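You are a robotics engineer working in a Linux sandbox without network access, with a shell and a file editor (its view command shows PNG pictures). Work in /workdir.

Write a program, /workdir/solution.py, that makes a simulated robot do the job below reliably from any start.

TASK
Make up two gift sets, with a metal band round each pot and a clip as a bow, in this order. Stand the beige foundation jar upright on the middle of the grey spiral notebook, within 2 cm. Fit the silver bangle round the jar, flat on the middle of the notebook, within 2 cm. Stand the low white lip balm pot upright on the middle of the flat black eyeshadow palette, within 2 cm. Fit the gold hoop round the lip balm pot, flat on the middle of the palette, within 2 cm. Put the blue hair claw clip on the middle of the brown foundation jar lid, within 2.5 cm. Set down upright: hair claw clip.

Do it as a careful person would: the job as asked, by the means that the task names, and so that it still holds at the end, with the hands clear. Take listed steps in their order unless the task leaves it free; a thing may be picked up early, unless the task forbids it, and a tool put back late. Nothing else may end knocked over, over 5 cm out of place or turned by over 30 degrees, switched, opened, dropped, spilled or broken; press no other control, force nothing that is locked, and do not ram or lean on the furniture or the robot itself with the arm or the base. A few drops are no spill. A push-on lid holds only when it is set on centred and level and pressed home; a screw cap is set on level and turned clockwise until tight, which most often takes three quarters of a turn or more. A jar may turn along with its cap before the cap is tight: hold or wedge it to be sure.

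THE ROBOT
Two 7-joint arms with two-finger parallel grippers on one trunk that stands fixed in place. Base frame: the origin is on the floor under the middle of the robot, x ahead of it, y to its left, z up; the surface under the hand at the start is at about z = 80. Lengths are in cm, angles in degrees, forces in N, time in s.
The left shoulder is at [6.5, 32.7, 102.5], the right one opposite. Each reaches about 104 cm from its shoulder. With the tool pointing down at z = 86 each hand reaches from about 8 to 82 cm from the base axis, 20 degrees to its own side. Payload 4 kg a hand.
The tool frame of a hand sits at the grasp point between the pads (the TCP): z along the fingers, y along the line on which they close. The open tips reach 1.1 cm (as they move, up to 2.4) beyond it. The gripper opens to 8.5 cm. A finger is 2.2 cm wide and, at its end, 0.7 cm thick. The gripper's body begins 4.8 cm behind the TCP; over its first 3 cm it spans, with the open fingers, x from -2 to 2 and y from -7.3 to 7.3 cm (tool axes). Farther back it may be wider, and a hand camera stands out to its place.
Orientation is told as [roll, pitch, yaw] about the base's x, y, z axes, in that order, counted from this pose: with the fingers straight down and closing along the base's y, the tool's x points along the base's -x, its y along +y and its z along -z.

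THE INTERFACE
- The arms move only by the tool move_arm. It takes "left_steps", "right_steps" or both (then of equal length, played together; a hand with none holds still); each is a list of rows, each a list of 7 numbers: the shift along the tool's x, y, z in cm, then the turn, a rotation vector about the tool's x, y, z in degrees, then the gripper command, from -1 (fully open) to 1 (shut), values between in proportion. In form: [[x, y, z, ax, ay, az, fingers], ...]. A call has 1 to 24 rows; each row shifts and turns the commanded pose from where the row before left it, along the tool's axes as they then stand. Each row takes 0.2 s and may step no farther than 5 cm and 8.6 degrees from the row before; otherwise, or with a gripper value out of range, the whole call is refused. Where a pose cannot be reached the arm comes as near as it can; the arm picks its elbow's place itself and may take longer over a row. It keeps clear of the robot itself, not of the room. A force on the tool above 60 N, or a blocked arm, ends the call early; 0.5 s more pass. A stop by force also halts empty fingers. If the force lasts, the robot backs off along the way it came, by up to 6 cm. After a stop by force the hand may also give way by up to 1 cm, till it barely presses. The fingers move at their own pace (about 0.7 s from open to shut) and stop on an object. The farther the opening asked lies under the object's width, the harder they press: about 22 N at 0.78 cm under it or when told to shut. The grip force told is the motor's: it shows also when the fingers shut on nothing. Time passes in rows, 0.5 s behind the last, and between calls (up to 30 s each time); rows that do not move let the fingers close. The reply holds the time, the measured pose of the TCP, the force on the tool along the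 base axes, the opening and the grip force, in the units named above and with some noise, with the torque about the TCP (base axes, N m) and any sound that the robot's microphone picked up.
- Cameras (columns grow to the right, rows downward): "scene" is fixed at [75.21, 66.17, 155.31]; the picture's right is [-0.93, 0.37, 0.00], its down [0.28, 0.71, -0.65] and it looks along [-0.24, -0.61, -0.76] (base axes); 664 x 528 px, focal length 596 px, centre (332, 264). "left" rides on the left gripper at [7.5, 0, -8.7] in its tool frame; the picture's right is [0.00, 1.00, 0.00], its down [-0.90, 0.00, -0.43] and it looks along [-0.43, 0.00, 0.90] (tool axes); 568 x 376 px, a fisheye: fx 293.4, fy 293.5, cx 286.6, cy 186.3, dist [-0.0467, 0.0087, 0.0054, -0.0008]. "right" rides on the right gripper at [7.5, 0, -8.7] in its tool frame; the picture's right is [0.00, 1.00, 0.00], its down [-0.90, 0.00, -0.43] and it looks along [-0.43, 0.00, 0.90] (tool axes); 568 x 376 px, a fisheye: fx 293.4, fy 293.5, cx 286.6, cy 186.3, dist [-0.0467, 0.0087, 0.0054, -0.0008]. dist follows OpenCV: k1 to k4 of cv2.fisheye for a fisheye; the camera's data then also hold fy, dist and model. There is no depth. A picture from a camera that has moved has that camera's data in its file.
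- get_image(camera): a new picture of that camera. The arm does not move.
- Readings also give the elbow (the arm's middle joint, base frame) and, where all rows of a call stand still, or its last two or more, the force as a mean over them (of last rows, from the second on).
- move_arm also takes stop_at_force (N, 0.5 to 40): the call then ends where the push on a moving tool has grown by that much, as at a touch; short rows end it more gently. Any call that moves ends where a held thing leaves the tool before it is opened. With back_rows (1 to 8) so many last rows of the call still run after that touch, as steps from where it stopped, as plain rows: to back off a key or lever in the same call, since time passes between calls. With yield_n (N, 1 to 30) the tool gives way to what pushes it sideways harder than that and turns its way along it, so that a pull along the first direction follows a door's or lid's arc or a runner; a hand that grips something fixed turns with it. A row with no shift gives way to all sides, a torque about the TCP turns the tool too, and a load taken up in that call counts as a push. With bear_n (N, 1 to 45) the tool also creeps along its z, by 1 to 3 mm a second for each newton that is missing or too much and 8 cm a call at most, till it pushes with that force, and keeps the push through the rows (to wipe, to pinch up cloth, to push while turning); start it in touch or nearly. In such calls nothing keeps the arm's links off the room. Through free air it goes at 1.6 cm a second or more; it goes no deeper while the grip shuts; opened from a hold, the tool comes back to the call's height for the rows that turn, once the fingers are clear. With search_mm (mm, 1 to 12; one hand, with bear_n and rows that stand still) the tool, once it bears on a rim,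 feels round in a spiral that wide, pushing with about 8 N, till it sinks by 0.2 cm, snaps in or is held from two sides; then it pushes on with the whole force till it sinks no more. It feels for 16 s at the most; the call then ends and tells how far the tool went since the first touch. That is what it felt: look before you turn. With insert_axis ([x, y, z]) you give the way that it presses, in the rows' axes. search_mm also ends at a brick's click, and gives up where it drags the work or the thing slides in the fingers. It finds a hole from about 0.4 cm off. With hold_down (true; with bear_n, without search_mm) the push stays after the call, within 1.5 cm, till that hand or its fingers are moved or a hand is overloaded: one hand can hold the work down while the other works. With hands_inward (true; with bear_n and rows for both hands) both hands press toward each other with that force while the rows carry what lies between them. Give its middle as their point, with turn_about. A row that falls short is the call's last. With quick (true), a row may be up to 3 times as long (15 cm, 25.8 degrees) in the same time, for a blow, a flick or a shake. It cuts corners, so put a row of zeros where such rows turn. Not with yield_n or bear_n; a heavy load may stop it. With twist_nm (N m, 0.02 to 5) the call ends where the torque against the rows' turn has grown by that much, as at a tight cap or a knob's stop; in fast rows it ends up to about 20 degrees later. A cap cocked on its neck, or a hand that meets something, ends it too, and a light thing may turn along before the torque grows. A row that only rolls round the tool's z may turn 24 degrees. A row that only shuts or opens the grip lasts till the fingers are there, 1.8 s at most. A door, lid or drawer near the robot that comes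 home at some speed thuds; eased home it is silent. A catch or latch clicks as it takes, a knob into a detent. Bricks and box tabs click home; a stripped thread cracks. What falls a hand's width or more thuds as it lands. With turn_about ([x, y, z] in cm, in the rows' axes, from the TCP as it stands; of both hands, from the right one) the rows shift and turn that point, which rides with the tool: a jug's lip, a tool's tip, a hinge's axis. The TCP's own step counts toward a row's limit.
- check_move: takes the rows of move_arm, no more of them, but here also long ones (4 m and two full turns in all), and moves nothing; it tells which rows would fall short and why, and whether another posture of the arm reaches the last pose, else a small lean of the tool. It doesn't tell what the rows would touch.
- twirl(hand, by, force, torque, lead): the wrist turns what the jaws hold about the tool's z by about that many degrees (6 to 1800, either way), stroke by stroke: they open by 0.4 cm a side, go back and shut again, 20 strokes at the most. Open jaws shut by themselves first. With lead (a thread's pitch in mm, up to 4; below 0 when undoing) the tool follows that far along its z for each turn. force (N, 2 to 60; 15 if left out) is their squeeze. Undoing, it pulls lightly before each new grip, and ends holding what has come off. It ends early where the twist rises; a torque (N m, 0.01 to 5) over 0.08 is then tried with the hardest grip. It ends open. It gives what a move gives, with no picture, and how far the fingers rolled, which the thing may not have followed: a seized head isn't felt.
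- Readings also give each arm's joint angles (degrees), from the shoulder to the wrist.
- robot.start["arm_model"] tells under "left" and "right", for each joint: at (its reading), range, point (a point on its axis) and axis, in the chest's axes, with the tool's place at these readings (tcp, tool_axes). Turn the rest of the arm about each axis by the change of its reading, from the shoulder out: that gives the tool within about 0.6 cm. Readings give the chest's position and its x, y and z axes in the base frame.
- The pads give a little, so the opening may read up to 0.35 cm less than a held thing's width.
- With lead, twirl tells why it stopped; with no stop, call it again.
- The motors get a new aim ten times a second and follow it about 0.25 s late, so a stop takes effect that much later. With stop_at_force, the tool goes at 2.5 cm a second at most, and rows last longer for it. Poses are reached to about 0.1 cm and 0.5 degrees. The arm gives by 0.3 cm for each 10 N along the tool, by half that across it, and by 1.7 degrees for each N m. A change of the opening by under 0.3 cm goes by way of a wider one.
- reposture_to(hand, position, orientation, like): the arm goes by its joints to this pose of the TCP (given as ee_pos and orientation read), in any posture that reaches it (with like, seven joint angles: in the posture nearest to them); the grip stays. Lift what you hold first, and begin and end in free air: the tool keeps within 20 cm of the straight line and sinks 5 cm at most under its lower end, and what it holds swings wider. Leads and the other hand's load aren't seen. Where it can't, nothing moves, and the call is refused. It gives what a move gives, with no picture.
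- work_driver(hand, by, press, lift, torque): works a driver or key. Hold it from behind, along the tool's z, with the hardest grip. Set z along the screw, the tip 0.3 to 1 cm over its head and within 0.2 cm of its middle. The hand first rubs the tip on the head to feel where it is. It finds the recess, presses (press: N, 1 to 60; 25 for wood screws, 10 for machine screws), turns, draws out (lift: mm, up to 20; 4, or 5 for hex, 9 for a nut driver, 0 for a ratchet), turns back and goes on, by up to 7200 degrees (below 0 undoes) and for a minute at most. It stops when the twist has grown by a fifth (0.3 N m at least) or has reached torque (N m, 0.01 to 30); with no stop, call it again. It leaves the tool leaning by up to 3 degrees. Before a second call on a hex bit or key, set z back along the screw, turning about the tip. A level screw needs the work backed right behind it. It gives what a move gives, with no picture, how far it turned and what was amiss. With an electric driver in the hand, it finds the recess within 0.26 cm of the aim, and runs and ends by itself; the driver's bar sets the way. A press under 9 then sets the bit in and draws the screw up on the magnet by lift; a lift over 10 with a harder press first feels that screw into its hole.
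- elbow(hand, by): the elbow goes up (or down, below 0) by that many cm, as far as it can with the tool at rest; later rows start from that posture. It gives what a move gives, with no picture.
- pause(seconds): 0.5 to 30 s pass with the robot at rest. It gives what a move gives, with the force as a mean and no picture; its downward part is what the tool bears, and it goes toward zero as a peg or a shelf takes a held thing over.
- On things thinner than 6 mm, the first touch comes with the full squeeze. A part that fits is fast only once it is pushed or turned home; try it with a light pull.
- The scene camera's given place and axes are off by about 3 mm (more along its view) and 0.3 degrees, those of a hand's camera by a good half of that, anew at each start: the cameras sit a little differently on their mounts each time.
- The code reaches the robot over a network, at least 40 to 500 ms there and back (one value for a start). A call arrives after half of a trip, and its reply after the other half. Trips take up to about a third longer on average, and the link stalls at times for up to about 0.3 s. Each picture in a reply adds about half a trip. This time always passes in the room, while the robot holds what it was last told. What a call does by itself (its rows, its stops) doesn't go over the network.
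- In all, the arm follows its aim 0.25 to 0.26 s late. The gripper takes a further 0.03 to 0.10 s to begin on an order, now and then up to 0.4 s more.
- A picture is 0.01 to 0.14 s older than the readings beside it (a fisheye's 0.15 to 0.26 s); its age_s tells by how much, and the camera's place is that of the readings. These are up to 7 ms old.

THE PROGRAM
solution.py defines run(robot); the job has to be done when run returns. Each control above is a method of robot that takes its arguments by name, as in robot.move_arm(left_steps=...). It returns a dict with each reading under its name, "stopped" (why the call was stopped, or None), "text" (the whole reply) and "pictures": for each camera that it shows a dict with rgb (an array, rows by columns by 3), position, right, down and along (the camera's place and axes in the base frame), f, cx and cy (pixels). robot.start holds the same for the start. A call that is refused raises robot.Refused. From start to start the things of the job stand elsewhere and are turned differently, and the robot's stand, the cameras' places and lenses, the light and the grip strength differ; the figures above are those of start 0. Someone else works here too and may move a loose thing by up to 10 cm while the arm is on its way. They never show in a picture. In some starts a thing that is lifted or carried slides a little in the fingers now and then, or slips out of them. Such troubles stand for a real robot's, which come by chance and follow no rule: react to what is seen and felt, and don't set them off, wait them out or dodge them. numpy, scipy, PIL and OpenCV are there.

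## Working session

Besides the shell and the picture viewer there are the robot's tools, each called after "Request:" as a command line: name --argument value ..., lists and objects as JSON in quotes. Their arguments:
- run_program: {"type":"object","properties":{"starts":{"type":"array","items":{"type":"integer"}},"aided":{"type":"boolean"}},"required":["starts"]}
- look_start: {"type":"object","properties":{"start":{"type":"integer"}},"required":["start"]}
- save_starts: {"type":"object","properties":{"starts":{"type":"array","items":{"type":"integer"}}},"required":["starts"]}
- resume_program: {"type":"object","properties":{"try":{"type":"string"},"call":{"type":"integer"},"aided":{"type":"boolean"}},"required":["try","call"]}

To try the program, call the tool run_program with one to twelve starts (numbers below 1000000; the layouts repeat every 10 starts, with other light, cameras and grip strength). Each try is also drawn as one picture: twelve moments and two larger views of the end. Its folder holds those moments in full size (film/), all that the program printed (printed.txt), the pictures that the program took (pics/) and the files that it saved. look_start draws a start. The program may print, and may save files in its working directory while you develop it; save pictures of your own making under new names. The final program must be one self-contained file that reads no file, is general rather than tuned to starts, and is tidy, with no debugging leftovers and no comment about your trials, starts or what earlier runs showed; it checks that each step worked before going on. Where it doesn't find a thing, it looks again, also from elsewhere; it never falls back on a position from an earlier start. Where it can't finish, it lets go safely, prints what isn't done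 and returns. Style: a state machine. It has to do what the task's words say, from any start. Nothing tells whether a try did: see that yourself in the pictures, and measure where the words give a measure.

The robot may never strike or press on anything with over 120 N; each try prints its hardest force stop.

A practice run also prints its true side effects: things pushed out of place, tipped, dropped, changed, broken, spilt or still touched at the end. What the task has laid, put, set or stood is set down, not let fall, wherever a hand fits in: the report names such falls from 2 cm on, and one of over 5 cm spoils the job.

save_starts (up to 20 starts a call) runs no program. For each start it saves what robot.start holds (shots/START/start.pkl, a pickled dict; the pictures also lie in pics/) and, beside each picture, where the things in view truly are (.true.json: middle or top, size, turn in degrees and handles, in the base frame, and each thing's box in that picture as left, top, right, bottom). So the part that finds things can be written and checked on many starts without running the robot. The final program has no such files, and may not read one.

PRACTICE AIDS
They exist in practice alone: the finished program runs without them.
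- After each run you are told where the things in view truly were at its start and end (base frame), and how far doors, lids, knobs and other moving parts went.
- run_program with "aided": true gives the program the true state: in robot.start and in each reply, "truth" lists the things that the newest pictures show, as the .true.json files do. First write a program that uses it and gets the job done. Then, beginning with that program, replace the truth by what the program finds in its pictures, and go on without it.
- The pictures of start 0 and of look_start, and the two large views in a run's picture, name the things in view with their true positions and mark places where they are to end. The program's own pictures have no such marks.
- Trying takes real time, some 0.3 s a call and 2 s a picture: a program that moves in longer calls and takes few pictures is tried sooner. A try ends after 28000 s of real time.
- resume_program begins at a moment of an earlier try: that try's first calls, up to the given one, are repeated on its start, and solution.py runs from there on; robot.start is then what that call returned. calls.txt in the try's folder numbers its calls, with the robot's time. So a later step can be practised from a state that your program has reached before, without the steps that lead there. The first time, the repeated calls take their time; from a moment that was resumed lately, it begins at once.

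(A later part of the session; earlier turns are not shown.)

```bash
cd /workdir/dev; ls; wc -l src/*.py; cat build.sh; cat src/a_base.py
```

```text
aided2.py
base.py
build.sh
crop.py
data.py
drops.py
e20.py
e21.py
e22.py
e23.py
e24.py
e25.py
e26.py
e27.py
e28.py
e29.py
ed.py
exp1_body.py
exp2_body.py
exp3_body.py
h.py
head.py
lib.py
mont.py
p1.py
p2.py
p3.py
pics.py
plan1.py
plan2.py
qs.py
sol.py
src
src_v1
src_v2
src_v3
src_v4
t1.py
t10.py
t11.py
t12.py
t13.py
t14.py
t15.py
t16.py
t17.py
t18.py
t19.py
t2.py
t20.py
t21.py
t3.py
t4.py
t5.py
t6.py
t7.py
t8.py
t9.py
t_cal.py
t_clasp.py
t_glob.py
t_loc.py
t_map.py
tr.sh
  273 src/a_base.py
  274 src/b_see.py
  450 src/c_world.py
  560 src/d_job.py
   36 src/z_drop.py
   65 src/z_tail.py
 1658 total
#!/bin/bash
# build.sh [dev|final|drop PLANFILE]  -> /workdir/solution.py ; always refreshes dev/sol.py (no tail)
cd /workdir/dev
cat src/a_base.py src/b_see.py src/c_world.py src/d_job.py > sol.py
if [ "$1" = dev ]; then cat sol.py src/z_tail.py > ../solution.py; elif [ "$1" = final ]; then cp sol.py ../solution.py
elif [ "$1" = drop ]; then cat sol.py src/z_tail.py src/z_drop.py $2 > ../solution.py; fi
"""Makes up two gift sets: each a pot on a flat base with a metal band round it, and a clip.

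The left arm does the work. Its hand camera finds the table, maps what stands on it and finds
the things of the job. A state machine then takes each step through finding, gripping, carrying,
putting and checking. Lengths are in cm, angles in degrees, places in the robot's base frame.
"""
import copy
import itertools
from collections import Counter, namedtuple
from contextlib import suppress
from enum import Enum, auto

import cv2
import numpy as np
from scipy import ndimage, sparse
from scipy.spatial.transform import Rotation

UP = np.array([0.0, 0.0, 1.0])
TABLE = 80.0


# ---------------------------------------------------------------------------- geometry

def ramp(x, low, high):
    """0 at low, 1 at high, straight in between and flat beyond."""
    return np.clip((x - low) / (high - low), 0, 1)


def sin(angle):
    return np.sin(np.radians(angle))


def cos(angle):
    return np.cos(np.radians(angle))


def toward(heading):
    return np.array([cos(heading), sin(heading), 0.0])


def bearing(vector):
    return np.degrees(np.arctan2(vector[..., 1], vector[..., 0]))


def apart(a, b):
    """The distance between points as seen from above."""
    return np.linalg.norm((a - b)[..., :2], axis=-1)


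def at_height(point, z):
    return np.array([point[0], point[1], z])


def tipped_axes(up):
    """The room's axes, as rows, after the shortest turn that takes its z to up."""
    x, y, z = np.moveaxis(up, -1, 0)
    rows = [[1 - x * x / (1 + z), -x * y / (1 + z), -x],
            [-x * y / (1 + z), 1 - y * y / (1 + z), -y], [x, y, z]]
    return np.moveaxis(np.array(rows), (0, 1), (-2, -1))


def lattice(centre, half, step, axes=np.eye(3)):
    """A grid of points round centre, in the plane of the first two rows of axes."""
    a, b = (np.arange(-round(h / step), round(h / step) + 1) * step
            for h in np.broadcast_to(half, 2))
    return (centre + a[:, None, None] * axes[0] + b[None, :, None] * axes[1]).astype(np.float32)


def box_points(box, step):
    """Points on the faces of a box (x0, x1, y0, y1, z0, z1)."""
    low, high = np.array(box[::2]), np.array(box[1::2])
    lines = [np.linspace(a, b, int(np.ceil((b - a) / step)) + 1) for a, b in zip(low, high)]
    points = np.stack(np.meshgrid(*lines, indexing='ij'), -1).reshape(-1, 3)
    return points[((points == low) | (points == high)).any(1)]


# ---------------------------------------------------------------------------- the things
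# A colour is told from a pixel's lightness and its red and blue excess over green.

def maroon(light, red, blue):
    return (ramp(red, 0.08, 0.25) * ramp(light, 0.65, 0.45) * ramp(blue, -0.25, -0.1)
            * ramp(blue - 0.4 * red, 0.08, 0.0))


def white(light, red, blue):
    return ramp(light, 0.4, 0.7) * ramp(np.hypot(red, blue), 0.14, 0.07)


def pale_blue(light, red, blue):
    return (ramp(blue, 0.06, 0.13) * ramp(red - 0.1 * blue, 0.03, -0.01)
            * ramp(red, -0.14, -0.09) * ramp(light, 0.2, 0.3))


def slate(light, red, blue):
    return (ramp(blue - red, 0.01, 0.045) * ramp(blue - red, 0.25, 0.17) * ramp(red, 0.04, 0.01)
            * ramp(light, 0.25, 0.35) * ramp(light, 0.92, 0.82))


def black(light, red, blue):
    return ramp(light, 0.5, 0.28) * ramp(np.hypot(red, blue), 0.25, 0.12)


def gold(light, red, blue):
    return ramp(red - blue, 0.06, 0.25) * ramp(blue, -0.02, -0.08)


def silver(light, red, blue):
    return ramp(np.hypot(red, blue), 0.14, 0.07) * ramp(light, 0.97, 0.85)


# face: the height of the outline that is seen; blind: the share of an outline's score that does
# not hang on colour (for glare); sure: the least score of a sighting; rim: what sticks out round
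# the outline.
Looks = namedtuple('Looks', 'colour face blind sure rim', defaults=[0.0])
# opening: of the fingers before the grip; depth: of the grip behind the fingertips;
# gap: between the fingertips and what the thing stands on; tilts: of the hand, best first.
Grip = namedtuple('Grip', 'opening depth gap tilts')


class Thing(namedtuple('Thing', 'name form length width height looks grip', defaults=[None])):
    """A thing of the job. Its place is the middle of its foot; its length lies along its yaw."""

    @property
    def round(self):
        return self.form in ('pot', 'band')

    @property
    def radius(self):
        return self.width / 2 if self.round else np.hypot(self.length, self.width) / 2

    def outside(self, offsets, yaw):
        """How far points, given from the middle, lie outside the outline."""
        x, y = offsets[..., 0], offsets[..., 1]
        if self.round:
            return np.hypot(x, y) - self.radius
        return np.maximum(abs(x * cos(yaw) + y * sin(yaw)) - self.length / 2,
                          abs(y * cos(yaw) - x * sin(yaw)) - self.width / 2)

    def hull(self, yaw):
        """Points round the foot and the top, given from the middle of the foot."""
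        rays = np.array([toward(angle) for angle in range(0, 360, 10)])
        if self.round:
            foot = rays * self.radius
        else:
            scale = np.maximum(abs(rays @ toward(yaw)) / self.length,
                               abs(rays @ toward(yaw + 90)) / self.width)
            foot = rays / (2 * scale[:, None])
        return np.vstack([foot, foot + self.height * UP])


NOTEBOOK = Thing('spiral notebook', 'mat', 22.2, 17.1, 1.1, Looks(slate, 1.1, 0.2, 0.3, 1.1))
PALETTE = Thing('eyeshadow palette', 'mat', 11.0, 7.0, 1.5, Looks(black, 1.4, 0.2, 0.22, 0.2))
JAR = Thing('foundation jar', 'pot', 4.7, 4.7, 6.0, Looks(maroon, 5.9, 0.5, 0.3),
            Grip(6.0, 1.5, 3.0, (32, 38, 26, 20, 44)))
POT = Thing('lip balm pot', 'pot', 4.5, 4.5, 2.6, Looks(white, 2.5, 0.0, 0.28),
            Grip(5.6, 1.1, 0.35, (38, 32, 26, 20, 44)))
BANGLE = Thing('bangle', 'band', 7.4, 7.4, 0.5, Looks(silver, 0.25, 0.75, 0.28),
               Grip(8.5, 0.0, 0.0, (0, 5, 10, 15, 20, 25, 30, 35, 40)))
HOOP = Thing('hoop', 'band', 6.0, 6.0, 0.3, Looks(gold, 0.15, 0.4, 0.25),
             Grip(7.2, 0.0, 0.0, (0, 5, 10, 15, 20, 25, 30, 35, 40)))
CLIP = Thing('hair claw clip', 'clip', 4.1, 2.4, 3.2, Looks(pale_blue, 2.0, 0.0, 0.38),
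             Grip(4.2, 1.2, 0.3, (15, 22, 8, 30, 38)))
THINGS = (NOTEBOOK, PALETTE, BANGLE, HOOP, JAR, CLIP, POT)

# host: what the thing goes on or round; seat: what it rests on; within: of the seat's middle.
Step = namedtuple('Step', 'thing host seat within words')
STEPS = (Step(JAR, NOTEBOOK, NOTEBOOK, 1.4, 'stand the foundation jar on the notebook'),
         Step(BANGLE, JAR, NOTEBOOK, 1.7, 'fit the bangle round the jar'),
         Step(POT, PALETTE, PALETTE, 1.4, 'stand the lip balm pot on the palette'),
         Step(HOOP, POT, PALETTE, 1.7, 'fit the hoop round the lip balm pot'),
         Step(CLIP, JAR, JAR, 1.5, 'put the hair claw clip on the lid of the jar'))


class Place(namedtuple('Place', 'foot yaw score up', defaults=[0.0, 0.0, UP])):
    """Where a thing is, how well it was seen there, and which way its top faces."""

    @property
    def leans(self):
        return self.up[2] < cos(7)

    @property
    def downhill(self):
        return toward(bearing(self.up))

    def pitch(self, heading):
        """By how much the thing's side toward a heading is raised."""
        return np.degrees(np.arctan2(-self.up @ toward(heading), self.up[2]))

    def hull(self, thing):
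        return self.foot + thing.hull(self.yaw) @ tipped_axes(self.up)


# ---------------------------------------------------------------------------- the hand

SHOULDER = np.array([6.5, 32.7, 102.5])
UPPER_ARM, FOREARM, WRIST_TO_TCP = 42.1, 31.4, 31.0
FARTHEST = 92
WIDEST = 8.5
CAMERA = np.array([7.5, 0.0, -8.7])
PALM = (-1.9, 1.9, -2.6, 2.6, -9.0, -4.8)
BULK = ((-3.8, 3.8, -3.8, 3.8, -14.0, -8.5), (-4.5, 4.5, -4.5, 4.5, -36.0, -14.0),
        (-5.4, -3.2, -1.5, 1.5, -12.2, -8.5), (3.7, 9.8, -1.3, 1.3, -11.8, -8.4),
        (3.7, 8.0, -4.5, 4.5, -16.5, -13.7))


def tip_depth(opening):
    """How far the fingertips reach beyond the TCP; they swing forward as they shut."""
    return np.sqrt(5.75 ** 2 - (opening / 2 - 0.55) ** 2) - 3.32


def finger_boxes(opening):
    y, z = opening / 2, tip_depth(opening)
    one = [(-1.1, 1.1, y, y + 0.85, z - 1.9, z),
           (-1.1, 1.1, y, y + 1.3, z - 3.8, z - 1.9),
           (-1.9, 1.9, y + 0.4, y + 3.1, z - 5.6, z - 3.8),
           (-1.9, 1.9, 0.5 * y + 1.0, max(y + 3.1, 6.3), -9.0, z - 5.6)]
    return one + [(x0, x1, -y1, -y0, z0, z1) for x0, x1, y0, y1, z0, z1 in one] + [PALM]


def hand_points(opening):
    """Points all over the hand, its camera and the wrist, in the tool frame."""
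    return np.vstack([box_points(box, 0.6) for box in finger_boxes(opening)]
                     + [box_points(box, 1.1) for box in BULK])


class Stance(namedtuple('Stance', 'position heading tilt')):
    """A pose of the hand: the fingers point down, tilted toward the heading, camera in front."""

    @property
    def axes(self):
        ahead = toward(self.heading)
        x = cos(self.tilt) * ahead + sin(self.tilt) * UP
        z = sin(self.tilt) * ahead - cos(self.tilt) * UP
        return np.column_stack([x, np.cross(z, x), z])

    @classmethod
    def bringing(cls, offset, point, heading, tilt):
        """The stance that brings a point of the tool frame to a point of the room."""
        return cls(point - cls(None, heading, tilt).axes @ offset, heading, tilt)

    def moved(self, by):
        return self._replace(position=self.position + by)

    def backed(self, back, up):
        return self.moved(up * UP - back * toward(self.heading))

    def placed(self, points):
        return self.position + points @ self.axes.T

    def posture(self):
        """With the elbow up: the wrist's distance from the shoulder, the upper arm's lean from the
        upright, the wrist's bend, and the hand's heading from the arm's."""
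        line = self.position - WRIST_TO_TCP * self.axes[:, 2] - SHOULDER
        span = np.linalg.norm(line, axis=-1)
        rise = np.degrees(np.arcsin(line[..., 2] / span))
        at_shoulder, at_wrist = (
            np.degrees(np.arccos(np.clip((a * a + span ** 2 - b * b) / (2 * a * span), -1, 1)))
            for a, b in ((UPPER_ARM, FOREARM), (FOREARM, UPPER_ARM)))
        slope, turn = rise - at_wrist, self.heading - bearing(line)
        bend = np.degrees(np.arccos(cos(slope) * cos(turn) * sin(self.tilt)
                                    - sin(slope) * cos(self.tilt)))
        return span, 90 - rise - at_shoulder, bend, turn

    def strain(self):
        """A cost for being near the end of the reach or of the wrist's range."""
        span, _, bend, turn = self.posture()
        return (ramp(span, 68, 71.5) + 20 * np.maximum(span - 71.5, 0) + 20 * ramp(span, 31, 26)
                + ramp(bend, 25, 5) + 20 * ramp(bend, 100, 115) + 20 * ramp(abs(turn), 120, 160))

    def unease(self):
        """A cost for being near postures in which the shoulder or the wrist may flip over."""
        _, lean, bend, turn = self.posture()
        return 2 * ramp(lean, 20, 0) + 2 * ramp(bend, 30, 10) + 2 * ramp(abs(turn), 50, 110)
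```

```bash
cd /workdir/dev; cat src/b_see.py
```

```text
# ---------------------------------------------------------------------------- seeing

def blur(image, sigma):
    return cv2.GaussianBlur(image, (0, 0), sigma)


def shades(rgb):
    light = rgb.mean(-1)
    red, blue = ((rgb[..., k] - rgb[..., 1]) / (light + 0.03) for k in (0, 2))
    return light, red, blue


def colour_cast(pixels, level):
    """The camera's tint, from the bright and nearly grey pixels of a picture of the table."""
    light = pixels.mean(1)
    plain = (pixels.max(1) < 0.98) & (light > 0.8 * level) & (np.ptp(pixels, 1) < 0.15 * light)
    return np.median(pixels[plain] / light[plain, None], 0) if plain.sum() > 1000 else np.ones(3)


class View:
    """A white-balanced picture of the hand camera; `clear` marks what nothing known hides."""

    def __init__(self, picture, stance, opening, cast):
        self.stance, self.opening = stance, opening
        self.origin = np.array(picture['position'], np.float32)
        self.axes = np.array([picture[key] for key in ('right', 'down', 'along')], np.float32)
        self.focal = np.array([picture['f'], picture['fy']], np.float32)
        self.centre = np.array([picture['cx'], picture['cy']], np.float32)
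        self.distortion = [float(k) for k in picture['dist']]
        rgb = np.asarray(picture['rgb'], np.float32) / 255
        rows, columns = np.indices(rgb.shape[:2])
        self.clear = np.hypot(columns - self.centre[0], rows - self.centre[1]) < self.focal[0]
        fingers = [stance.placed(box_points(box, 1.0)) for box in finger_boxes(opening)]
        self.clear = self.without(fingers).clear
        pixels = rgb[self.clear]
        level = np.percentile(pixels.mean(1), 90)
        self.cast = colour_cast(pixels, level) if cast is None else cast
        balanced = np.minimum(rgb / (self.cast * level), 1).astype(np.float32)
        self.rgb = np.where(rgb > 0.98, balanced.max(-1, keepdims=True), balanced)

    def pixel(self, points):
        rays = (np.asarray(points, np.float32) - self.origin) @ self.axes.T
        off_axis = np.hypot(rays[..., 0], rays[..., 1]) + 1e-6
        angle = np.minimum(np.arctan2(off_axis, rays[..., 2]), 1.5)
        square, (k1, k2, k3, k4) = angle * angle, self.distortion
        bent = angle * (1 + square * (k1 + square * (k2 + square * (k3 + square * k4))))
        return self.centre + self.focal * rays[..., :2] * (bent / off_axis)[..., None]

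    def sample(self, image, points):
        pixels = self.pixel(points)
        return cv2.remap(image.astype(np.float32), pixels[..., 0], pixels[..., 1], cv2.INTER_LINEAR)

    def without(self, shapes):
        """This view with convex shapes, each given by points, masked out."""
        hidden = np.zeros(self.clear.shape, np.uint8)
        for shape in shapes:
            outline = cv2.convexHull(np.round(self.pixel(shape)).astype(np.int32))
            cv2.fillConvexPoly(hidden, outline, 1)
        view = copy.copy(self)
        view.clear = self.clear & (cv2.dilate(hidden, np.ones((7, 7), np.uint8)) == 0)
        return view

    def correct(self, offset):
        """Shifts the camera on its mount by an offset in the tool frame."""
        self.origin = (self.origin + self.stance.axes @ offset).astype(np.float32)

    def bare_table(self, strict=False):
        """The pixels of large, even, white patches; if strict, of the largest alone."""
        light, red, blue = shades(blur(self.rgb, 0.8))
        dimmest, steepest = (0.68, 0.012) if strict else (0.62, 0.03)
        mask = (self.clear & (light > dimmest) & (np.hypot(red, blue) < 0.06)
                & (np.hypot(*np.gradient(light)) < steepest))
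        labels, _ = ndimage.label(ndimage.binary_opening(mask, np.ones((3, 3))))
        areas = np.bincount(labels.ravel())
        areas[0] = 0
        return (areas >= max(300, areas.max() if strict else 0))[labels]


def camera_offset(views):
    """How the camera sits off its given place, from where it shows the fingers' edges."""
    across_sight = np.array([[0.79, 0, 0.61], [0, 1, 0]])
    offsets = lattice(np.zeros(3), 0.5, 0.02, across_sight).reshape(-1, 1, 3)
    contrast = 0
    for view in views:
        y, z = view.opening / 2, tip_depth(view.opening)
        edges = []
        for side in (1, -1):
            edges += [(x, side * y, z, 0, -side, 0) for x in np.linspace(-0.9, 0.6, 6)]
            edges += [(-1.1, side * y, z - d, 0, -side, 0) for d in np.linspace(0.4, 2.5, 4)]
            edges += [(1.1, side * (y + d), z - 0.2, 1, 0, 0) for d in np.linspace(0.2, 0.6, 6)]
        points, outward = np.hsplit(np.array(edges), 2)
        beside, finger = (view.sample(view.rgb.mean(-1), view.stance.placed(points + d - offsets))
                          for d in (0.05 * outward, -0.05 * outward))
        contrast = contrast + np.maximum(beside - finger, 0).mean(1)
    weights = np.maximum(contrast - 0.93 * contrast.max(), 0)
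    return weights @ offsets[:, 0] / weights.sum()


def edge_directions(image, sigma, spread):
    """Cosine and sine of twice the direction across the edges, fading where there are none."""
    gx, gy = np.gradient(blur(image, sigma), axis=(0, 1))
    straight, slanted, energy = (blur(product.sum(-1), spread) for product in
                                 (gx * gx - gy * gy, 2 * gx * gy, gx * gx + gy * gy))
    size = 2 * round(2.5 * max(sigma, spread)) + 1
    energy = cv2.dilate(energy, np.ones((size, size))) + 3 * (0.008 / sigma) ** 2
    return straight / energy, slanted / energy


def evidence(views, points, step, colour):
    """What views show on a lattice: two fields of edge direction, the colour, and what is seen."""
    total = np.zeros(points.shape[:2] + (4,), np.float32)
    for view in views:
        distance = np.linalg.norm(points - view.origin, axis=-1)
        clear = (view.sample(view.clear, points) > 0.99).astype(np.float32)
        weight = cv2.erode(clear, np.ones((3, 3))) * (30 / distance) ** 2
        if not weight.any():
            continue
        grain = float(np.median(distance[weight > 0]) / view.focal[0])
        image = view.sample(blur(view.rgb, max(0.5, 0.4 * step / grain)), points)
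        directions = edge_directions(image, max(grain / step, 0.7), 0.7)
        fields = (*directions, colour(*shades(image)), clear)
        total += np.dstack(fields) * weight[..., None]
    return [total[..., k] / (total[..., 3] + 1e-6) for k in range(4)]


def match(thing, fields, step, yaw):
    """For each point of a lattice, how well the evidence fits the thing with its middle there."""
    straight, slanted, colour, seen = fields
    distance = thing.outside(lattice(np.zeros(3), thing.radius + 1.3, step), yaw)
    nx, ny = np.gradient(distance / step)

    def line(at):
        return np.exp(-0.5 * ((distance - at) / (0.6 * step)) ** 2)

    def total(field, kernel):
        return cv2.filter2D(field, -1, kernel.astype(np.float32), borderType=cv2.BORDER_CONSTANT)

    def count(kernel):
        return np.maximum(total(seen, kernel), 0.4 * kernel.sum())

    if thing.form == 'band':
        wire = thing.height
        rim = line(0.04) + line(-wire - 0.04)
        inner, outer = line(-wire / 2), line(0.5) + line(-wire - 0.5)
    else:
        rim, inner, outer = line(0), distance < 0, (distance > 0.2) & (distance < 1.2)
    inside, outside = (total(colour, kernel) / count(kernel) for kernel in (inner, outer))
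    if thing.form == 'clip':
        return inside - outside
    edge = total(straight, rim * (nx * nx - ny * ny)) + total(slanted, rim * 2 * nx * ny)
    edge, blind = edge / count(rim), thing.looks.blind
    if thing.form == 'band':
        return edge * (blind + (1 - blind) * ramp(inside - outside, 0, 0.5))
    return edge * (blind + (1 - blind) * inside) + 0.2 * (inside - outside)


def best_match(thing, views, centre, half, step, yaws, allowed=None, axes=np.eye(3)):
    """The place, within half of centre in the plane of axes, at which the thing fits best."""
    border = int((thing.radius + 1.3) / step)
    feet = lattice(centre, half + border * step, step, axes)
    valid = np.pad(np.ones(np.array(feet.shape[:2]) - 2 * border, bool), border)
    if allowed:
        valid &= allowed(feet)
    best = Place(centre, yaws[0], -1.0)
    if not valid.any():
        return best
    crop = tuple(slice(span.start - border, span.stop + border)
                 for span in ndimage.find_objects(valid.astype(int))[0])
    feet, valid = feet[crop], valid[crop]
    face = (thing.looks.face * axes[2]).astype(np.float32)
    fields = evidence(views, feet + face, step, thing.looks.colour)
    for yaw in yaws:
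        scores = np.where(valid, match(thing, fields, step, yaw), -1)
        peak = np.unravel_index(scores.argmax(), scores.shape)
        if scores[peak] > best.score:
            best = Place(feet[peak].astype(float), yaw, float(scores[peak]))
    return best


def locate(thing, views, centre, half, allowed=None, yaw=None, up=UP):
    """Finds a thing that stands at the height of centre: first coarsely, then finely."""
    coarse, fine, turn = {'mat': (0.5, 0.15, 5), 'clip': (0.3, 0.06, 15)}.get(thing.form,
                                                                             (0.15, 0.05, 0))
    if thing.round:
        yaws, nudges = [yaw or 0], np.zeros(1)
    else:
        yaws = np.arange(0, 180, turn) if yaw is None else yaw + turn * np.arange(-2, 3)
        nudges = turn * np.linspace(-0.8, 0.8, 9)
    axes = tipped_axes(up)
    place = best_match(thing, views, centre, half, coarse, yaws, allowed, axes)
    if place.score > 0:
        place = best_match(thing, views, place.foot, 2 * coarse, fine, place.yaw + nudges, None, axes)
    return place._replace(up=up)


def rims(thing, poses, z, level, count):
    """Points on circles round a round thing, at a level above its foot, for poses that may lean.

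    poses: rows of x and y of the foot and x and y of the direction that the top faces.
    z: the height of the thing's lowest point.
    """
    wire = thing.height / 2 if thing.form == 'band' else 0
    lean = np.minimum(np.hypot(poses[:, 2], poses[:, 3]), 0.99)
    up = np.column_stack([poses[:, 2:], np.sqrt(1 - lean ** 2)])
    feet = np.column_stack([poses[:, :2], z + (thing.radius - wire) * lean + wire * (1 - up[:, 2])])
    rays = np.array([toward(angle) for angle in np.arange(count) * 360 / count])
    circle = (thing.radius - wire) * rays + level * UP
    return (feet[:, None] + circle @ tipped_axes(up)).astype(np.float32)


def normals(points):
    """The directions that circles face, from points on them."""
    quarter = points.shape[-2] // 4
    a, b, c, d = np.moveaxis(points[..., ::quarter, :], -2, 0)
    up = np.cross(a - c, b - d)
    return up / np.linalg.norm(up, axis=-1, keepdims=True)


def fit_rim(thing, views, solids, poses, z):
    """Refines guesses at the pose of a round thing that may lean; gives the best place."""
    if not poses:
        return Place(np.zeros(3))
    colour, face, blind = thing.looks[:3]
    poses, sights = np.array(poses), []
    for view in views:
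        spread = 0.27 * view.focal[0] / np.linalg.norm(view.origin - [*poses[0, :2], z])
        cover = np.max([~view.without([hull]).clear * hull[:, 2].max() for hull in solids]
                       + [~view.clear * 2 * TABLE], 0)
        tint = ramp(cv2.dilate(colour(*shades(view.rgb)), np.ones((3, 3))), 0, 0.6)
        edges = [field * (blind + (1 - blind) * tint)
                 for field in edge_directions(view.rgb, 1.0, spread)]
        sights.append(np.dstack([*edges, view.clear, cover]))

    def score(points):
        agreement = seen = 0
        for view, sight in zip(views, sights):
            straight, slanted, clear, cover = np.moveaxis(view.sample(sight, points), -1, 0)
            pixels, rays = view.pixel(points), view.origin - points.mean(1)
            twice = 2 * bearing(np.roll(pixels, 1, 1) - np.roll(pixels, -1, 1))
            # Seen edge-on, a circle would fit any straight line.
            facing = abs((normals(points) * rays).sum(1)) / np.linalg.norm(rays, axis=1)
            clear = clear * (points[..., 2] > cover) * ramp(facing, 0.1, 0.4)[:, None]
            agreement += ((straight * cos(twice) - slanted * sin(twice)) * clear).mean(1)
            seen += clear.mean(1)
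        return agreement / np.maximum(seen, 0.5 * len(views))

    chance = np.random.default_rng(0)
    for spread in (0.3, 0.2, 0.12, 0.07, 0.04, 0.0):
        parts = np.array_split(poses, len(poses) // 20000 + 1)
        scores = np.concatenate([score(rims(thing, part, z, face, 32)) for part in parts])
        best = poses[np.argsort(-scores)[:100]]
        jitter = chance.normal(0, spread, (3000, 4)) * (1, 1, 0.3, 0.3)
        poses = np.vstack([best, np.resize(best, jitter.shape) + jitter])
    points = rims(thing, best[:1], z, face, 4)[0].astype(float)
    up = normals(points)
    place = Place(points.mean(0) - face * up, 0.0, scores.max(), up)
    return place if place.leans else Place(at_height(points.mean(0), z), 0.0, place.score)


def clasp_direction(band, views, foot):
    """The direction from a band's middle to the one spot where its wire looks different."""
    rays = np.array([toward(angle) for angle in range(0, 360, 2)])
    radii = band.radius - band.height / 2 + np.linspace(-1, 1, 15) * (band.height / 2 + 0.15)
    points = foot + band.looks.face * UP + rays[:, None] * radii[:, None]
    oddness = 0
    for view in views:
        strip = view.sample(view.rgb, points)
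        before, after = (strip - np.roll(strip, shift, 0) for shift in (6, -6))
        odd = np.maximum(np.minimum(before, after), 0) - np.minimum(np.maximum(before, after), 0)
        clear = ndimage.minimum_filter1d(view.sample(view.clear, points).min(1), 13, mode='wrap')
        oddness = oddness + ndimage.uniform_filter1d(odd.mean((1, 2)), 3, mode='wrap') * clear
    return 2.0 * np.argmax(oddness)
```

```bash
cd /workdir/dev; cat src/c_world.py
```

```text
# ---------------------------------------------------------------------------- the table

CELL = 0.4
GRID = lattice(np.array([65.0, 15.0, TABLE]), (50, 60), CELL)
UNKNOWN = TABLE + 45
CLEARANCE = 1.0
MARGINS = np.array([0.0, 0.4, 0.8, 1.2, 2.0])
MARGIN_WEIGHTS = np.array([1.0, 0.4, 0.15, 0.06, 0.02])
# How far the camera stands back from what it looks at, and the hand's tilt for that.
OUTLOOKS = ((-11, 0), (-4, 0), (2, 15), (3, 30), (3, 40), (8, 30), (8, 40), (14, 40))


def cell(points):
    index = np.round((points[..., :2] - GRID[0, 0, :2]) / CELL).astype(np.int32)
    return tuple(np.clip(index[..., k], 0, GRID.shape[k] - 1) for k in (0, 1))


def widened(heights, margin):
    reach = round(margin / CELL)
    disc = np.hypot(*np.mgrid[-reach:reach + 1, -reach:reach + 1]) <= reach + 0.3
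    return cv2.dilate(heights, disc.astype(np.uint8))


class Table:
    """The table top as a rectangle; `heading` points from its front edge to its back."""

    def __init__(self, views):
        bare = np.any([view.sample(view.bare_table(strict=True), GRID) > 0.9 for view in views], 0)
        labels, patches = ndimage.label(widened(bare.astype(np.uint8), 4))
        if not patches:
            raise Setback('no table is in sight')
        points = GRID[bare & (labels == 1 + np.argmax(np.bincount(labels[bare])[1:]))]

        def front_length(heading):
            depth = (points - SHOULDER) @ toward(heading)
            front = np.percentile(depth, 0.2)
            return np.sum(depth < front + 1) * (front > 15)

        self.heading = max(np.arange(-90, 90, 0.5), key=front_length)
        self.axes = np.array([toward(self.heading + 90), toward(self.heading)])
        self.low, self.high = np.percentile(points @ self.axes.T, (0.1, 99.9), 0)

    def point(self, along, back):
        """The point so far from the right end and so far behind the front edge."""
        return (self.low + (along, back)) @ self.axes + TABLE * UP

    def inset(self, points):
        """How far points lie inside the edges."""
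        spots = points @ self.axes.T
        return np.minimum(spots - self.low, self.high - spots).min(-1)

    def open_air(self, points):
        """Whether points lie on the robot's side of the table or close beside its ends."""
        back = points @ self.axes[1]
        inset = self.inset(points)
        return (back < self.low[1] + 1) | ((inset < 1) & (inset > -8) & (back < self.high[1] - 4))


class World:
    """What is known: the table, how high its clutter may stand, and where the things are."""

    def __init__(self, table):
        self.table = table
        self.clutter = np.where(table.open_air(GRID), TABLE, UNKNOWN).astype(np.float32)
        self.places = {}

    def carve(self, view):
        """Lowers the clutter wherever the view sees past it to the bare table."""
        cells = np.argwhere((self.clutter > TABLE) & (self.table.inset(GRID) > 0))
        levels = np.arange(0, min(36, view.origin[2] - TABLE - 5), 0.5, dtype=np.float32)
        points = GRID[tuple(cells.T)][:, None] + levels[:, None] * UP.astype(np.float32)
        stretch = (view.origin[2] - TABLE) / (view.origin[2] - points[..., 2:])
        hits = view.origin + (points - view.origin) * stretch
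        bare = view.bare_table()
        free = np.vstack([view.sample(bare, part) for part in np.array_split(points, 4)]) > 0.5
        free &= self.table.inset(hits) > 0
        lowest = np.where(free.any(1), TABLE + levels[free.argmax(1)], UNKNOWN)
        self.clutter[tuple(cells.T)] = np.minimum(self.clutter[tuple(cells.T)], lowest)

    def outside(self, thing, points):
        place = self.places[thing]
        return thing.outside(points - place.foot, place.yaw)

    def note(self, thing, place):
        self.places[thing] = place
        self.clutter[self.outside(thing, GRID) < thing.looks.rim + 0.7] = TABLE

    def top(self, thing):
        return self.places[thing].foot + thing.height * UP

    def hull(self, thing):
        return self.places[thing].hull(thing)

    def heights(self, without=()):
        """The height of all that stands about, but for the things named."""
        clutter = ndimage.grey_opening(self.clutter, 3)
        heights = np.where(clutter > TABLE + 1, clutter + 0.5, clutter)
        tall = widened(np.where(clutter > TABLE + 12, clutter + 3, TABLE).astype(np.float32), 0.8)
        heights = np.maximum(heights, tall)
        for thing in set(self.places) - set(without):
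            covered = self.outside(thing, GRID) < thing.looks.rim + 0.05
            heights[covered] = np.maximum(heights[covered], self.hull(thing)[:, 2].max())
        return heights.astype(np.float32)

    def crowding(self, without=()):
        """A cost function for points that reach into things or into the margins round them."""
        heights = self.heights(without)
        layers = np.dstack([widened(heights, margin) for margin in MARGINS])

        def cost(points):
            depth = np.clip(layers[cell(points)] - points[:, 2:] - 0.1, 0, 1)
            return np.sqrt(depth.sum(0)) @ MARGIN_WEIGHTS

        return cost

    # -- finding

    def seats(self, thing):
        """The heights at which a thing may stand, each with a test for where it may."""
        others = [other for other in self.places if other is not thing]

        def on_table(points):
            free = (self.table.inset(points) > 0) & (apart(points, SHOULDER) < FARTHEST)
            for other in others:
                if other.form != 'band' or thing not in (JAR, CLIP):
                    free &= self.outside(other, points) > 0
            return free

        yield TABLE, on_table
        for other in others:
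            if thing.form != 'mat' and (other.form == 'mat' or (other, thing) == (JAR, CLIP)):
                yield self.top(other)[2], lambda points, seat=other: self.outside(seat, points) < 0

    def solids_before(self, thing):
        """The hulls of the solid things that may hide this one."""
        top = self.top(thing)[2] if thing in self.places else TABLE + thing.height
        return [self.hull(other) for other in self.places
                if other is not thing and other.form in ('pot', 'clip')
                and self.top(other)[2] > top and (other, thing) != (JAR, CLIP)]

    def unhidden(self, thing, views):
        solids = self.solids_before(thing)
        return [view.without(solids) for view in views]

    def search(self, thing, views, centre, half):
        """Notes the best sighting of a thing round centre, if it is good enough."""
        views = self.unhidden(thing, views)
        best = max((locate(thing, views, at_height(centre, z), half, allowed)
                    for z, allowed in self.seats(thing)), key=lambda place: place.score)
        return self.accept(thing, best, thing.looks.sure)

    def open_spots(self, centre, half):
        """Points of the table round centre that are free of clutter."""
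        spots = lattice(centre, half, 0.5).reshape(-1, 3)
        return spots[(self.table.inset(spots) > 0) & (self.clutter[cell(spots)] < TABLE + 2)]

    def leaning_poses(self, thing, spots, z):
        """The poses in which a round thing at one of the spots leans from height z on something."""
        heights = self.heights([thing])
        near, within = widened(heights, 0.8), -widened(-heights, 0.4)
        seat = widened((abs(heights - z) < 0.3).astype(np.uint8), 1.2) > 0
        for slope in np.arange(10, min(bearing(np.array([thing.height, thing.radius])), 75), 9):
            for heading in np.arange(0, 360, 10 / sin(slope)):
                lean = sin(slope) * toward(heading)[:2]
                rim = rims(thing, np.array([[0, 0, *lean]]), z, 0.2, 16)[0]
                rim = rim[np.argsort(rim[:, 2])]
                cells = cell(spots[:, None] + rim)
                rests = (seat[cells][:, 0] & (near[cells] > rim[:, 2] - 0.6)[:, 8:].any(1)
                         & (within[cells] < rim[:, 2] + 0.4).all(1))
                yield from ((*spot[:2], *lean) for spot in spots[rests])

    def search_band(self, band, views, centre, half):
        """Like search, for a band that may also have come to lean on something."""
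        spots, solids = self.open_spots(centre, half), self.solids_before(band)
        places = []
        for z, allowed in self.seats(band):
            flat = [(*spot[:2], 0, 0) for spot in spots[allowed(spots)]]
            places.append(fit_rim(band, views, solids, [*flat, *self.leaning_poses(band, spots, z)], z))
        pot = next(step.host for step in STEPS if step.thing is band)
        if pot in self.places:
            # A band that is round its pot has slid down and lies flat.
            x, y, z = foot = self.places[pot].foot
            places = [place for place in places if not place.leans or apart(place.foot, foot) > 1.3]
            places.append(fit_rim(band, views, solids, [(x, y, 0, 0)], z))
        best = max(places, key=lambda place: place.score * (0.93 if place.leans else 1))
        return self.accept(band, best, 0.42 if len(views) < 4 else 0.36)

    def search_astride(self, pot, views, centre, half):
        """Like search, for a pot that leans because it stands astride the edge of a mat."""
        spots = self.open_spots(centre, half)
        poses = [pose for mat in self.places if mat.form == 'mat' for pose in
                 self.leaning_poses(pot, spots[abs(self.outside(mat, spots)) < pot.radius], TABLE)]
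        return self.accept(pot, fit_rim(pot, views, self.solids_before(pot), poses, TABLE), 0.3)

    def confirm(self, thing, views):
        """Notes the exact place of a thing, if it still is about where it was."""
        last, views = self.places[thing], self.unhidden(thing, views)
        place = locate(thing, views, last.foot, 1.2, yaw=last.yaw, up=last.up)
        if thing.form == 'mat':
            # A mat that has been shifted along an edge still half fits its old place.
            shifted = locate(thing, views, last.foot, 11, lambda feet: self.table.inset(feet) > 1)
            if shifted.score > max(1.3 * place.score, thing.looks.sure):
                place = shifted
        if place.score < min(thing.looks.sure, last.score):
            # A faint sighting tells that the thing is there, but not exactly where.
            return place.score >= 0.7 * thing.looks.sure
        return self.accept(thing, place, 0.7 * thing.looks.sure)

    def confirm_neighbours(self, thing, views):
        for other in list(self.places):
            close = self.outside(other, self.places[thing].foot) < 8
            if close and other is not thing and (other, thing) != (JAR, CLIP):
                self.confirm(other, views)

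    def accept(self, thing, place, least):
        if place.score >= least:
            self.note(thing, place)
        return place.score >= least

    def track(self, thing, views, lost=False):
        """Finds a thing where it was or, given views from three sides, near there."""
        if not lost and self.confirm(thing, views):
            return True
        searches = {'band': [self.search_band], 'pot': [self.search, self.search_astride]}
        return len(views) > 2 and any(search(thing, views, self.places[thing].foot, 14)
                                      for search in searches.get(thing.form, [self.search]))

    def in_place(self, step):
        if not all(thing in self.places for thing in (step.thing, step.host, step.seat)):
            return False
        foot, middle = self.places[step.thing].foot, self.top(step.seat)
        return (abs(foot[2] - middle[2]) < 0.1 and apart(foot, middle) < step.within
                and apart(foot, self.top(step.host)) < step.within)

    # -- planning

    def viewpoint(self, point, height, opening, heading, used):
        """A free stance from which the camera looks down on a point, away from the used places."""
        crowding, heights, hand = self.crowding(), self.heights(), hand_points(opening)
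        ahead = bearing(point - SHOULDER)

        def cost(stance):
            camera = stance.placed(CAMERA)
            sight = np.linspace(at_height(point, point[2] + 7), camera, 30)
            x, _, z = (point - camera) @ stance.axes
            return (5 * crowding(stance.moved(-2 * UP).placed(hand))
                    + stance.strain() + stance.unease()
                    + 3 * np.any(heights[cell(sight)] > sight[:, 2])
                    + ramp(x / z, -0.1, 0.15) + 0.04 * abs(apart(camera, point) - 3)
                    + 0.006 * abs(stance.heading - heading)
                    + sum(2 * ramp(apart(camera, other), 20, 3) for other in used))

        stances = []
        for facing, (back, tilt), aside in itertools.product(ahead + np.arange(-75, 76, 15),
                                                             OUTLOOKS, (0, -13, 13)):
            camera = point + height * UP - back * toward(facing) + aside * toward(facing + 90)
            stances.append(Stance.bringing(CAMERA, camera, facing, tilt))
        return min(stances, key=cost)

    def grasp(self, thing, goal, failed):
        """The best stance in which to grip a thing and take it to goal, and its cost.

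        failed: the headings at which the grip has come to nothing.
        """
        place = self.places[thing]
        crowding, hand = self.crowding([thing]), hand_points(thing.grip.opening)
        ahead = bearing(place.foot - SHOULDER)

        def cost(stance):
            return (crowding(stance.placed(hand)) + stance.strain() + stance.moved(4 * UP).strain()
                    + 0.003 * abs(stance.heading - ahead)
                    + sum(ramp(abs(stance.heading - heading), 30, 0) for heading in failed))

        offers = leaning_grasps(thing, place) if place.leans else level_grasps(thing, place, goal)
        return min(((stance, price + cost(stance)) for stance, price in offers),
                   key=lambda offer: offer[1])

    def setting(self, hold, foot, entry, heading, without):
        """The best stance in which to set the held thing's foot down at a point.

        entry: how far back and how far up the hand stands before.
        """
        crowding, hand = self.crowding(without), hand_points(hold.thing.grip.opening)
        ahead = bearing(foot - SHOULDER)

        def cost(stance):
            return 0.003 * abs(stance.heading - heading) + sum(
                crowding(pose.placed(hand)) + pose.strain() for pose in (stance, stance.backed(*entry)))

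        return min((Stance.bringing(hold.foot, foot, ahead + turn, hold.tilt)
                    for turn in range(-120, 121, 5)), key=cost)

    def free_spot(self, thing, near):
        """A roomy point of the table or of a mat, close to near."""
        heights = self.heights([thing])
        levels = [TABLE] + [self.top(other)[2] for other in self.places if other.form == 'mat']
        flats = ((abs(heights - z) < 0.05) & (self.table.inset(GRID) > 0) for z in levels)
        room = sum(map(ndimage.distance_transform_edt, flats)) * CELL - thing.radius
        cost = (apart(GRID, near) + 100 * ramp(room, 2.5, 0)
                + 5 * np.maximum(apart(GRID, SHOULDER) - 68, 0))
        best = np.unravel_index(cost.argmin(), cost.shape)
        return at_height(GRID[best], heights[best]).astype(float)

    def route(self, start, goal, hand, load=None):
        """Stances from above start to above goal, over the low things and round the tall ones.

        hand, load: points on them, in the tool frame. A load is kept just above the table, and
        taken round things rather than over them, so that it could not fall far.
        """
        heights, body, laden = self.heights(), hand, load is not None
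        tall = heights > TABLE + 20
        layers = np.dstack([widened(np.where(kind, heights, TABLE), margin)
                            for kind in (~tall, tall) for margin in (0.4, 2.0)])
        ends = np.column_stack(cell(np.array([start.position, goal.position])))
        if laden:
            # Where the hand and its load are now there is room for them, margins or not.
            offsets, lows = underside(np.vstack([hand, load]) @ start.axes.T)
            filled = (*(ends[0] + offsets).T, 0)
            layers[filled] = np.clip(start.position[2] + lows, TABLE, layers[filled])
            body = np.vstack([hand, *np.linspace(load, load.mean(0), 4)])
        low = np.maximum(ends.min(0) - 36, 0)
        low += (ends[0] - low) % 2
        window = tuple(slice(a, b, 2) for a, b in zip(low, ends.max(0) + 37))
        spots, inset = GRID[window], self.table.inset(GRID[window])
        ground = -widened(np.where(heights < TABLE + 2, TABLE - heights, 0), 1.6)[window]
        turns = int(np.ceil(np.abs(np.subtract(goal[1:], start[1:])).max() / 8))
        attitudes = np.linspace(start[1:], goal[1:], turns + 1)
        spare = np.outer(np.arange(1, 4 if laden else 1), (np.copysign(8, goal[1] - start[1]), 0))
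        attitudes = np.vstack([attitudes[0] - spare[::-1], attitudes, attitudes[-1] + spare])
        gone, left = (apart(spots, end.position) + CELL for end in (start, goal))
        glide = (left * start.position[2] + gone * goal.position[2]) / (left + gone)
        levels, prices, grazes = [], [], []
        for heading, tilt in attitudes:
            narrow, wide, tall_narrow, tall_wide = lowest_levels(
                layers, window, body @ Stance(None, heading, tilt).axes.T)
            if laden:
                # A step gets more room than flat ground, for a load that sinks in the fingers.
                climb = narrow - narrow.min()
                level = narrow + CLEARANCE + np.minimum(climb, 0.5)
                fall = np.maximum(climb - ground, 0)
                price = (fall * (2 + 3 * ramp(inset, 4, 1)) + 0.15 * (wide - narrow)
                         + 3 * ramp(inset, 6, 0) + 30 * ramp(inset, 0.3, -1.2))
            else:
                level = np.maximum(np.minimum(wide, narrow + 3) + CLEARANCE, glide)
                price = 0.2 * np.maximum(wide - glide, 0)
            strain = Stance(np.dstack([spots[..., :2], level]), heading, tilt).strain()
            levels.append(level)
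            grazes.append(tall_narrow > level)
            prices.append(1 + price + strain + 10 * (tall_wide > level) + 300 * grazes[-1])
        levels, (first, last) = np.array(levels), (ends - low) // 2
        nodes = cheapest_path(np.array(prices), levels, (len(spare), *first),
                              (len(spare) + turns, *last))
        if np.array(grazes)[tuple(nodes[3:-3].T)].any():
            raise Setback('there is no free way for the hand')
        way = [start] + [Stance(spots[i, j], *attitudes[k]) for k, i, j in nodes[1:-1]] + [goal]
        along = ndimage.maximum_filter1d(levels[tuple(nodes.T)], 3, mode='nearest')
        if laden:
            along = ndimage.grey_closing(along, 7, mode='nearest')
        else:
            along = np.minimum(np.maximum.accumulate(along), along + 1.5)
        way = [stance._replace(position=at_height(stance.position, z))
               for stance, z in zip(way, np.append(along, along[-1]))]
        return way[:-1:2] + way[-1:]


def grasp_stance(thing, foot, heading, tilt):
    """The stance in which the open fingers stand ready to shut on a thing that is level."""
    grip, tip = thing.grip, tip_depth(thing.width)
    if thing.form == 'band':
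        # Only the lower corners of tilted fingertips reach down to the wire.
        middle = np.clip(0.08 * cos(tilt) / max(sin(tilt), 0.01), 0.3, 1.1) - 1.1
        stance = Stance.bringing(np.array([middle, 0, tip]), foot, heading, tilt)
        tip = tip_depth(grip.opening)
    else:
        stance = Stance.bringing(np.array([0, 0, tip - grip.depth]), foot, heading, tilt)
    z = foot[2] + grip.gap + tip * cos(tilt) + 1.1 * sin(tilt)
    return stance._replace(position=at_height(stance.position, z))


def level_grasps(thing, place, goal):
    """Stances for gripping a thing, each with a price for how badly it suits the way to goal."""
    # A band is gripped across two flats of its twelve-sided wire, a clip across its jaws.
    first, every = {'band': (place.yaw + 15, 30), 'clip': (place.yaw, 180)}.get(thing.form, (0, 5))
    ahead = bearing(place.foot - SHOULDER)
    for rank, tilt in enumerate(thing.grip.tilts):
        price = 0.1 * rank + min(grasp_stance(thing, goal, bearing(goal - SHOULDER) + turn, tilt)
                                 .moved(2 * UP).strain() for turn in range(-60, 61, 30))
        for heading in ahead + (first - ahead) % every + np.arange(-180, 180, every):
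            yield grasp_stance(thing, place.foot, heading, tilt), price


def leaning_grasps(thing, place):
    """Stances for gripping a leaning thing at its sides, each with a price."""
    grip = thing.grip
    tip, ground = tip_depth(grip.opening), place.hull(thing)[:, 2].min()
    middle = place.foot + (grip.gap + grip.depth) * place.up
    # A band can also be gripped lower down, away from what it leans on.
    shifts = (0.0, 0.5, 1.0, 1.5) if thing.form == 'band' else (0.0,)
    for heading in bearing(place.foot - SHOULDER) + np.arange(-180, 180, 5):
        askew = abs(place.up @ toward(heading + 90))
        if askew > 0.15:
            continue
        for tilt, shift in itertools.product(range(-20, 61, 10), shifts):
            stance = Stance.bringing(np.array([0, 0, tip - 1]), middle + shift * place.downhill,
                                     heading, tilt)
            lowest = ground + tip * cos(tilt) + 1.1 * sin(abs(tilt))
            yield (stance.moved(max(lowest - stance.position[2], 0) * UP),
                   3 * askew + 0.4 * shift + 0.015 * abs(tilt - 5)
                   + 0.02 * max(abs(tilt - place.pitch(heading) - 15) - 30, 0))


def underside(points):
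    """The cells that points cover, as offsets, and the height of the lowest point in each."""
    points = points[np.argsort(points[:, 2])]
    offsets, lowest = np.unique(np.round(points[:, :2] / CELL).astype(int), axis=0,
                                return_index=True)
    return offsets, points[lowest, 2].astype(np.float32)


def lowest_levels(layers, window, points):
    """For each layer of heights, how low points, given from a cell of the window, may come."""
    offsets, lows = underside(points)
    border = abs(offsets).max()
    padded = np.pad(layers, ((border, border), (border, border), (0, 0)), mode='edge')
    levels = np.zeros_like(layers[window])
    for (i, j), z in zip(offsets + border, lows):
        shifted = padded[i:i + layers.shape[0], j:j + layers.shape[1]]
        np.maximum(levels, shifted[window] - z, out=levels)
    return np.moveaxis(levels, -1, 0)


def cheapest_path(prices, levels, first, last):
    """The indices of the cheapest way through a lattice of (attitude, x, y) nodes."""
    index = np.arange(prices.size).reshape(prices.shape)
    edges = []
    for move in itertools.product((-1, 0, 1), repeat=3):
        here, there = (tuple(slice(max(0, sign * m), n + min(0, sign * m))
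                             for m, n in zip(move, prices.shape)) for sign in (-1, 1))
        cost = (np.linalg.norm(move) * (prices[here] + prices[there]) / 2
                + abs(levels[here] - levels[there]))
        edges.append([cost.ravel(), index[here].ravel(), index[there].ravel()])
    costs, sources, targets = map(np.concatenate, zip(*edges))
    graph = sparse.csr_matrix((costs, (sources, targets)), (index.size, index.size))
    _, before = sparse.csgraph.dijkstra(graph, indices=index[first], return_predecessors=True)
    nodes = [index[last]]
    while nodes[-1] != index[first]:
        nodes.append(before[nodes[-1]])
    return np.column_stack(np.unravel_index(nodes[::-1], prices.shape))
```

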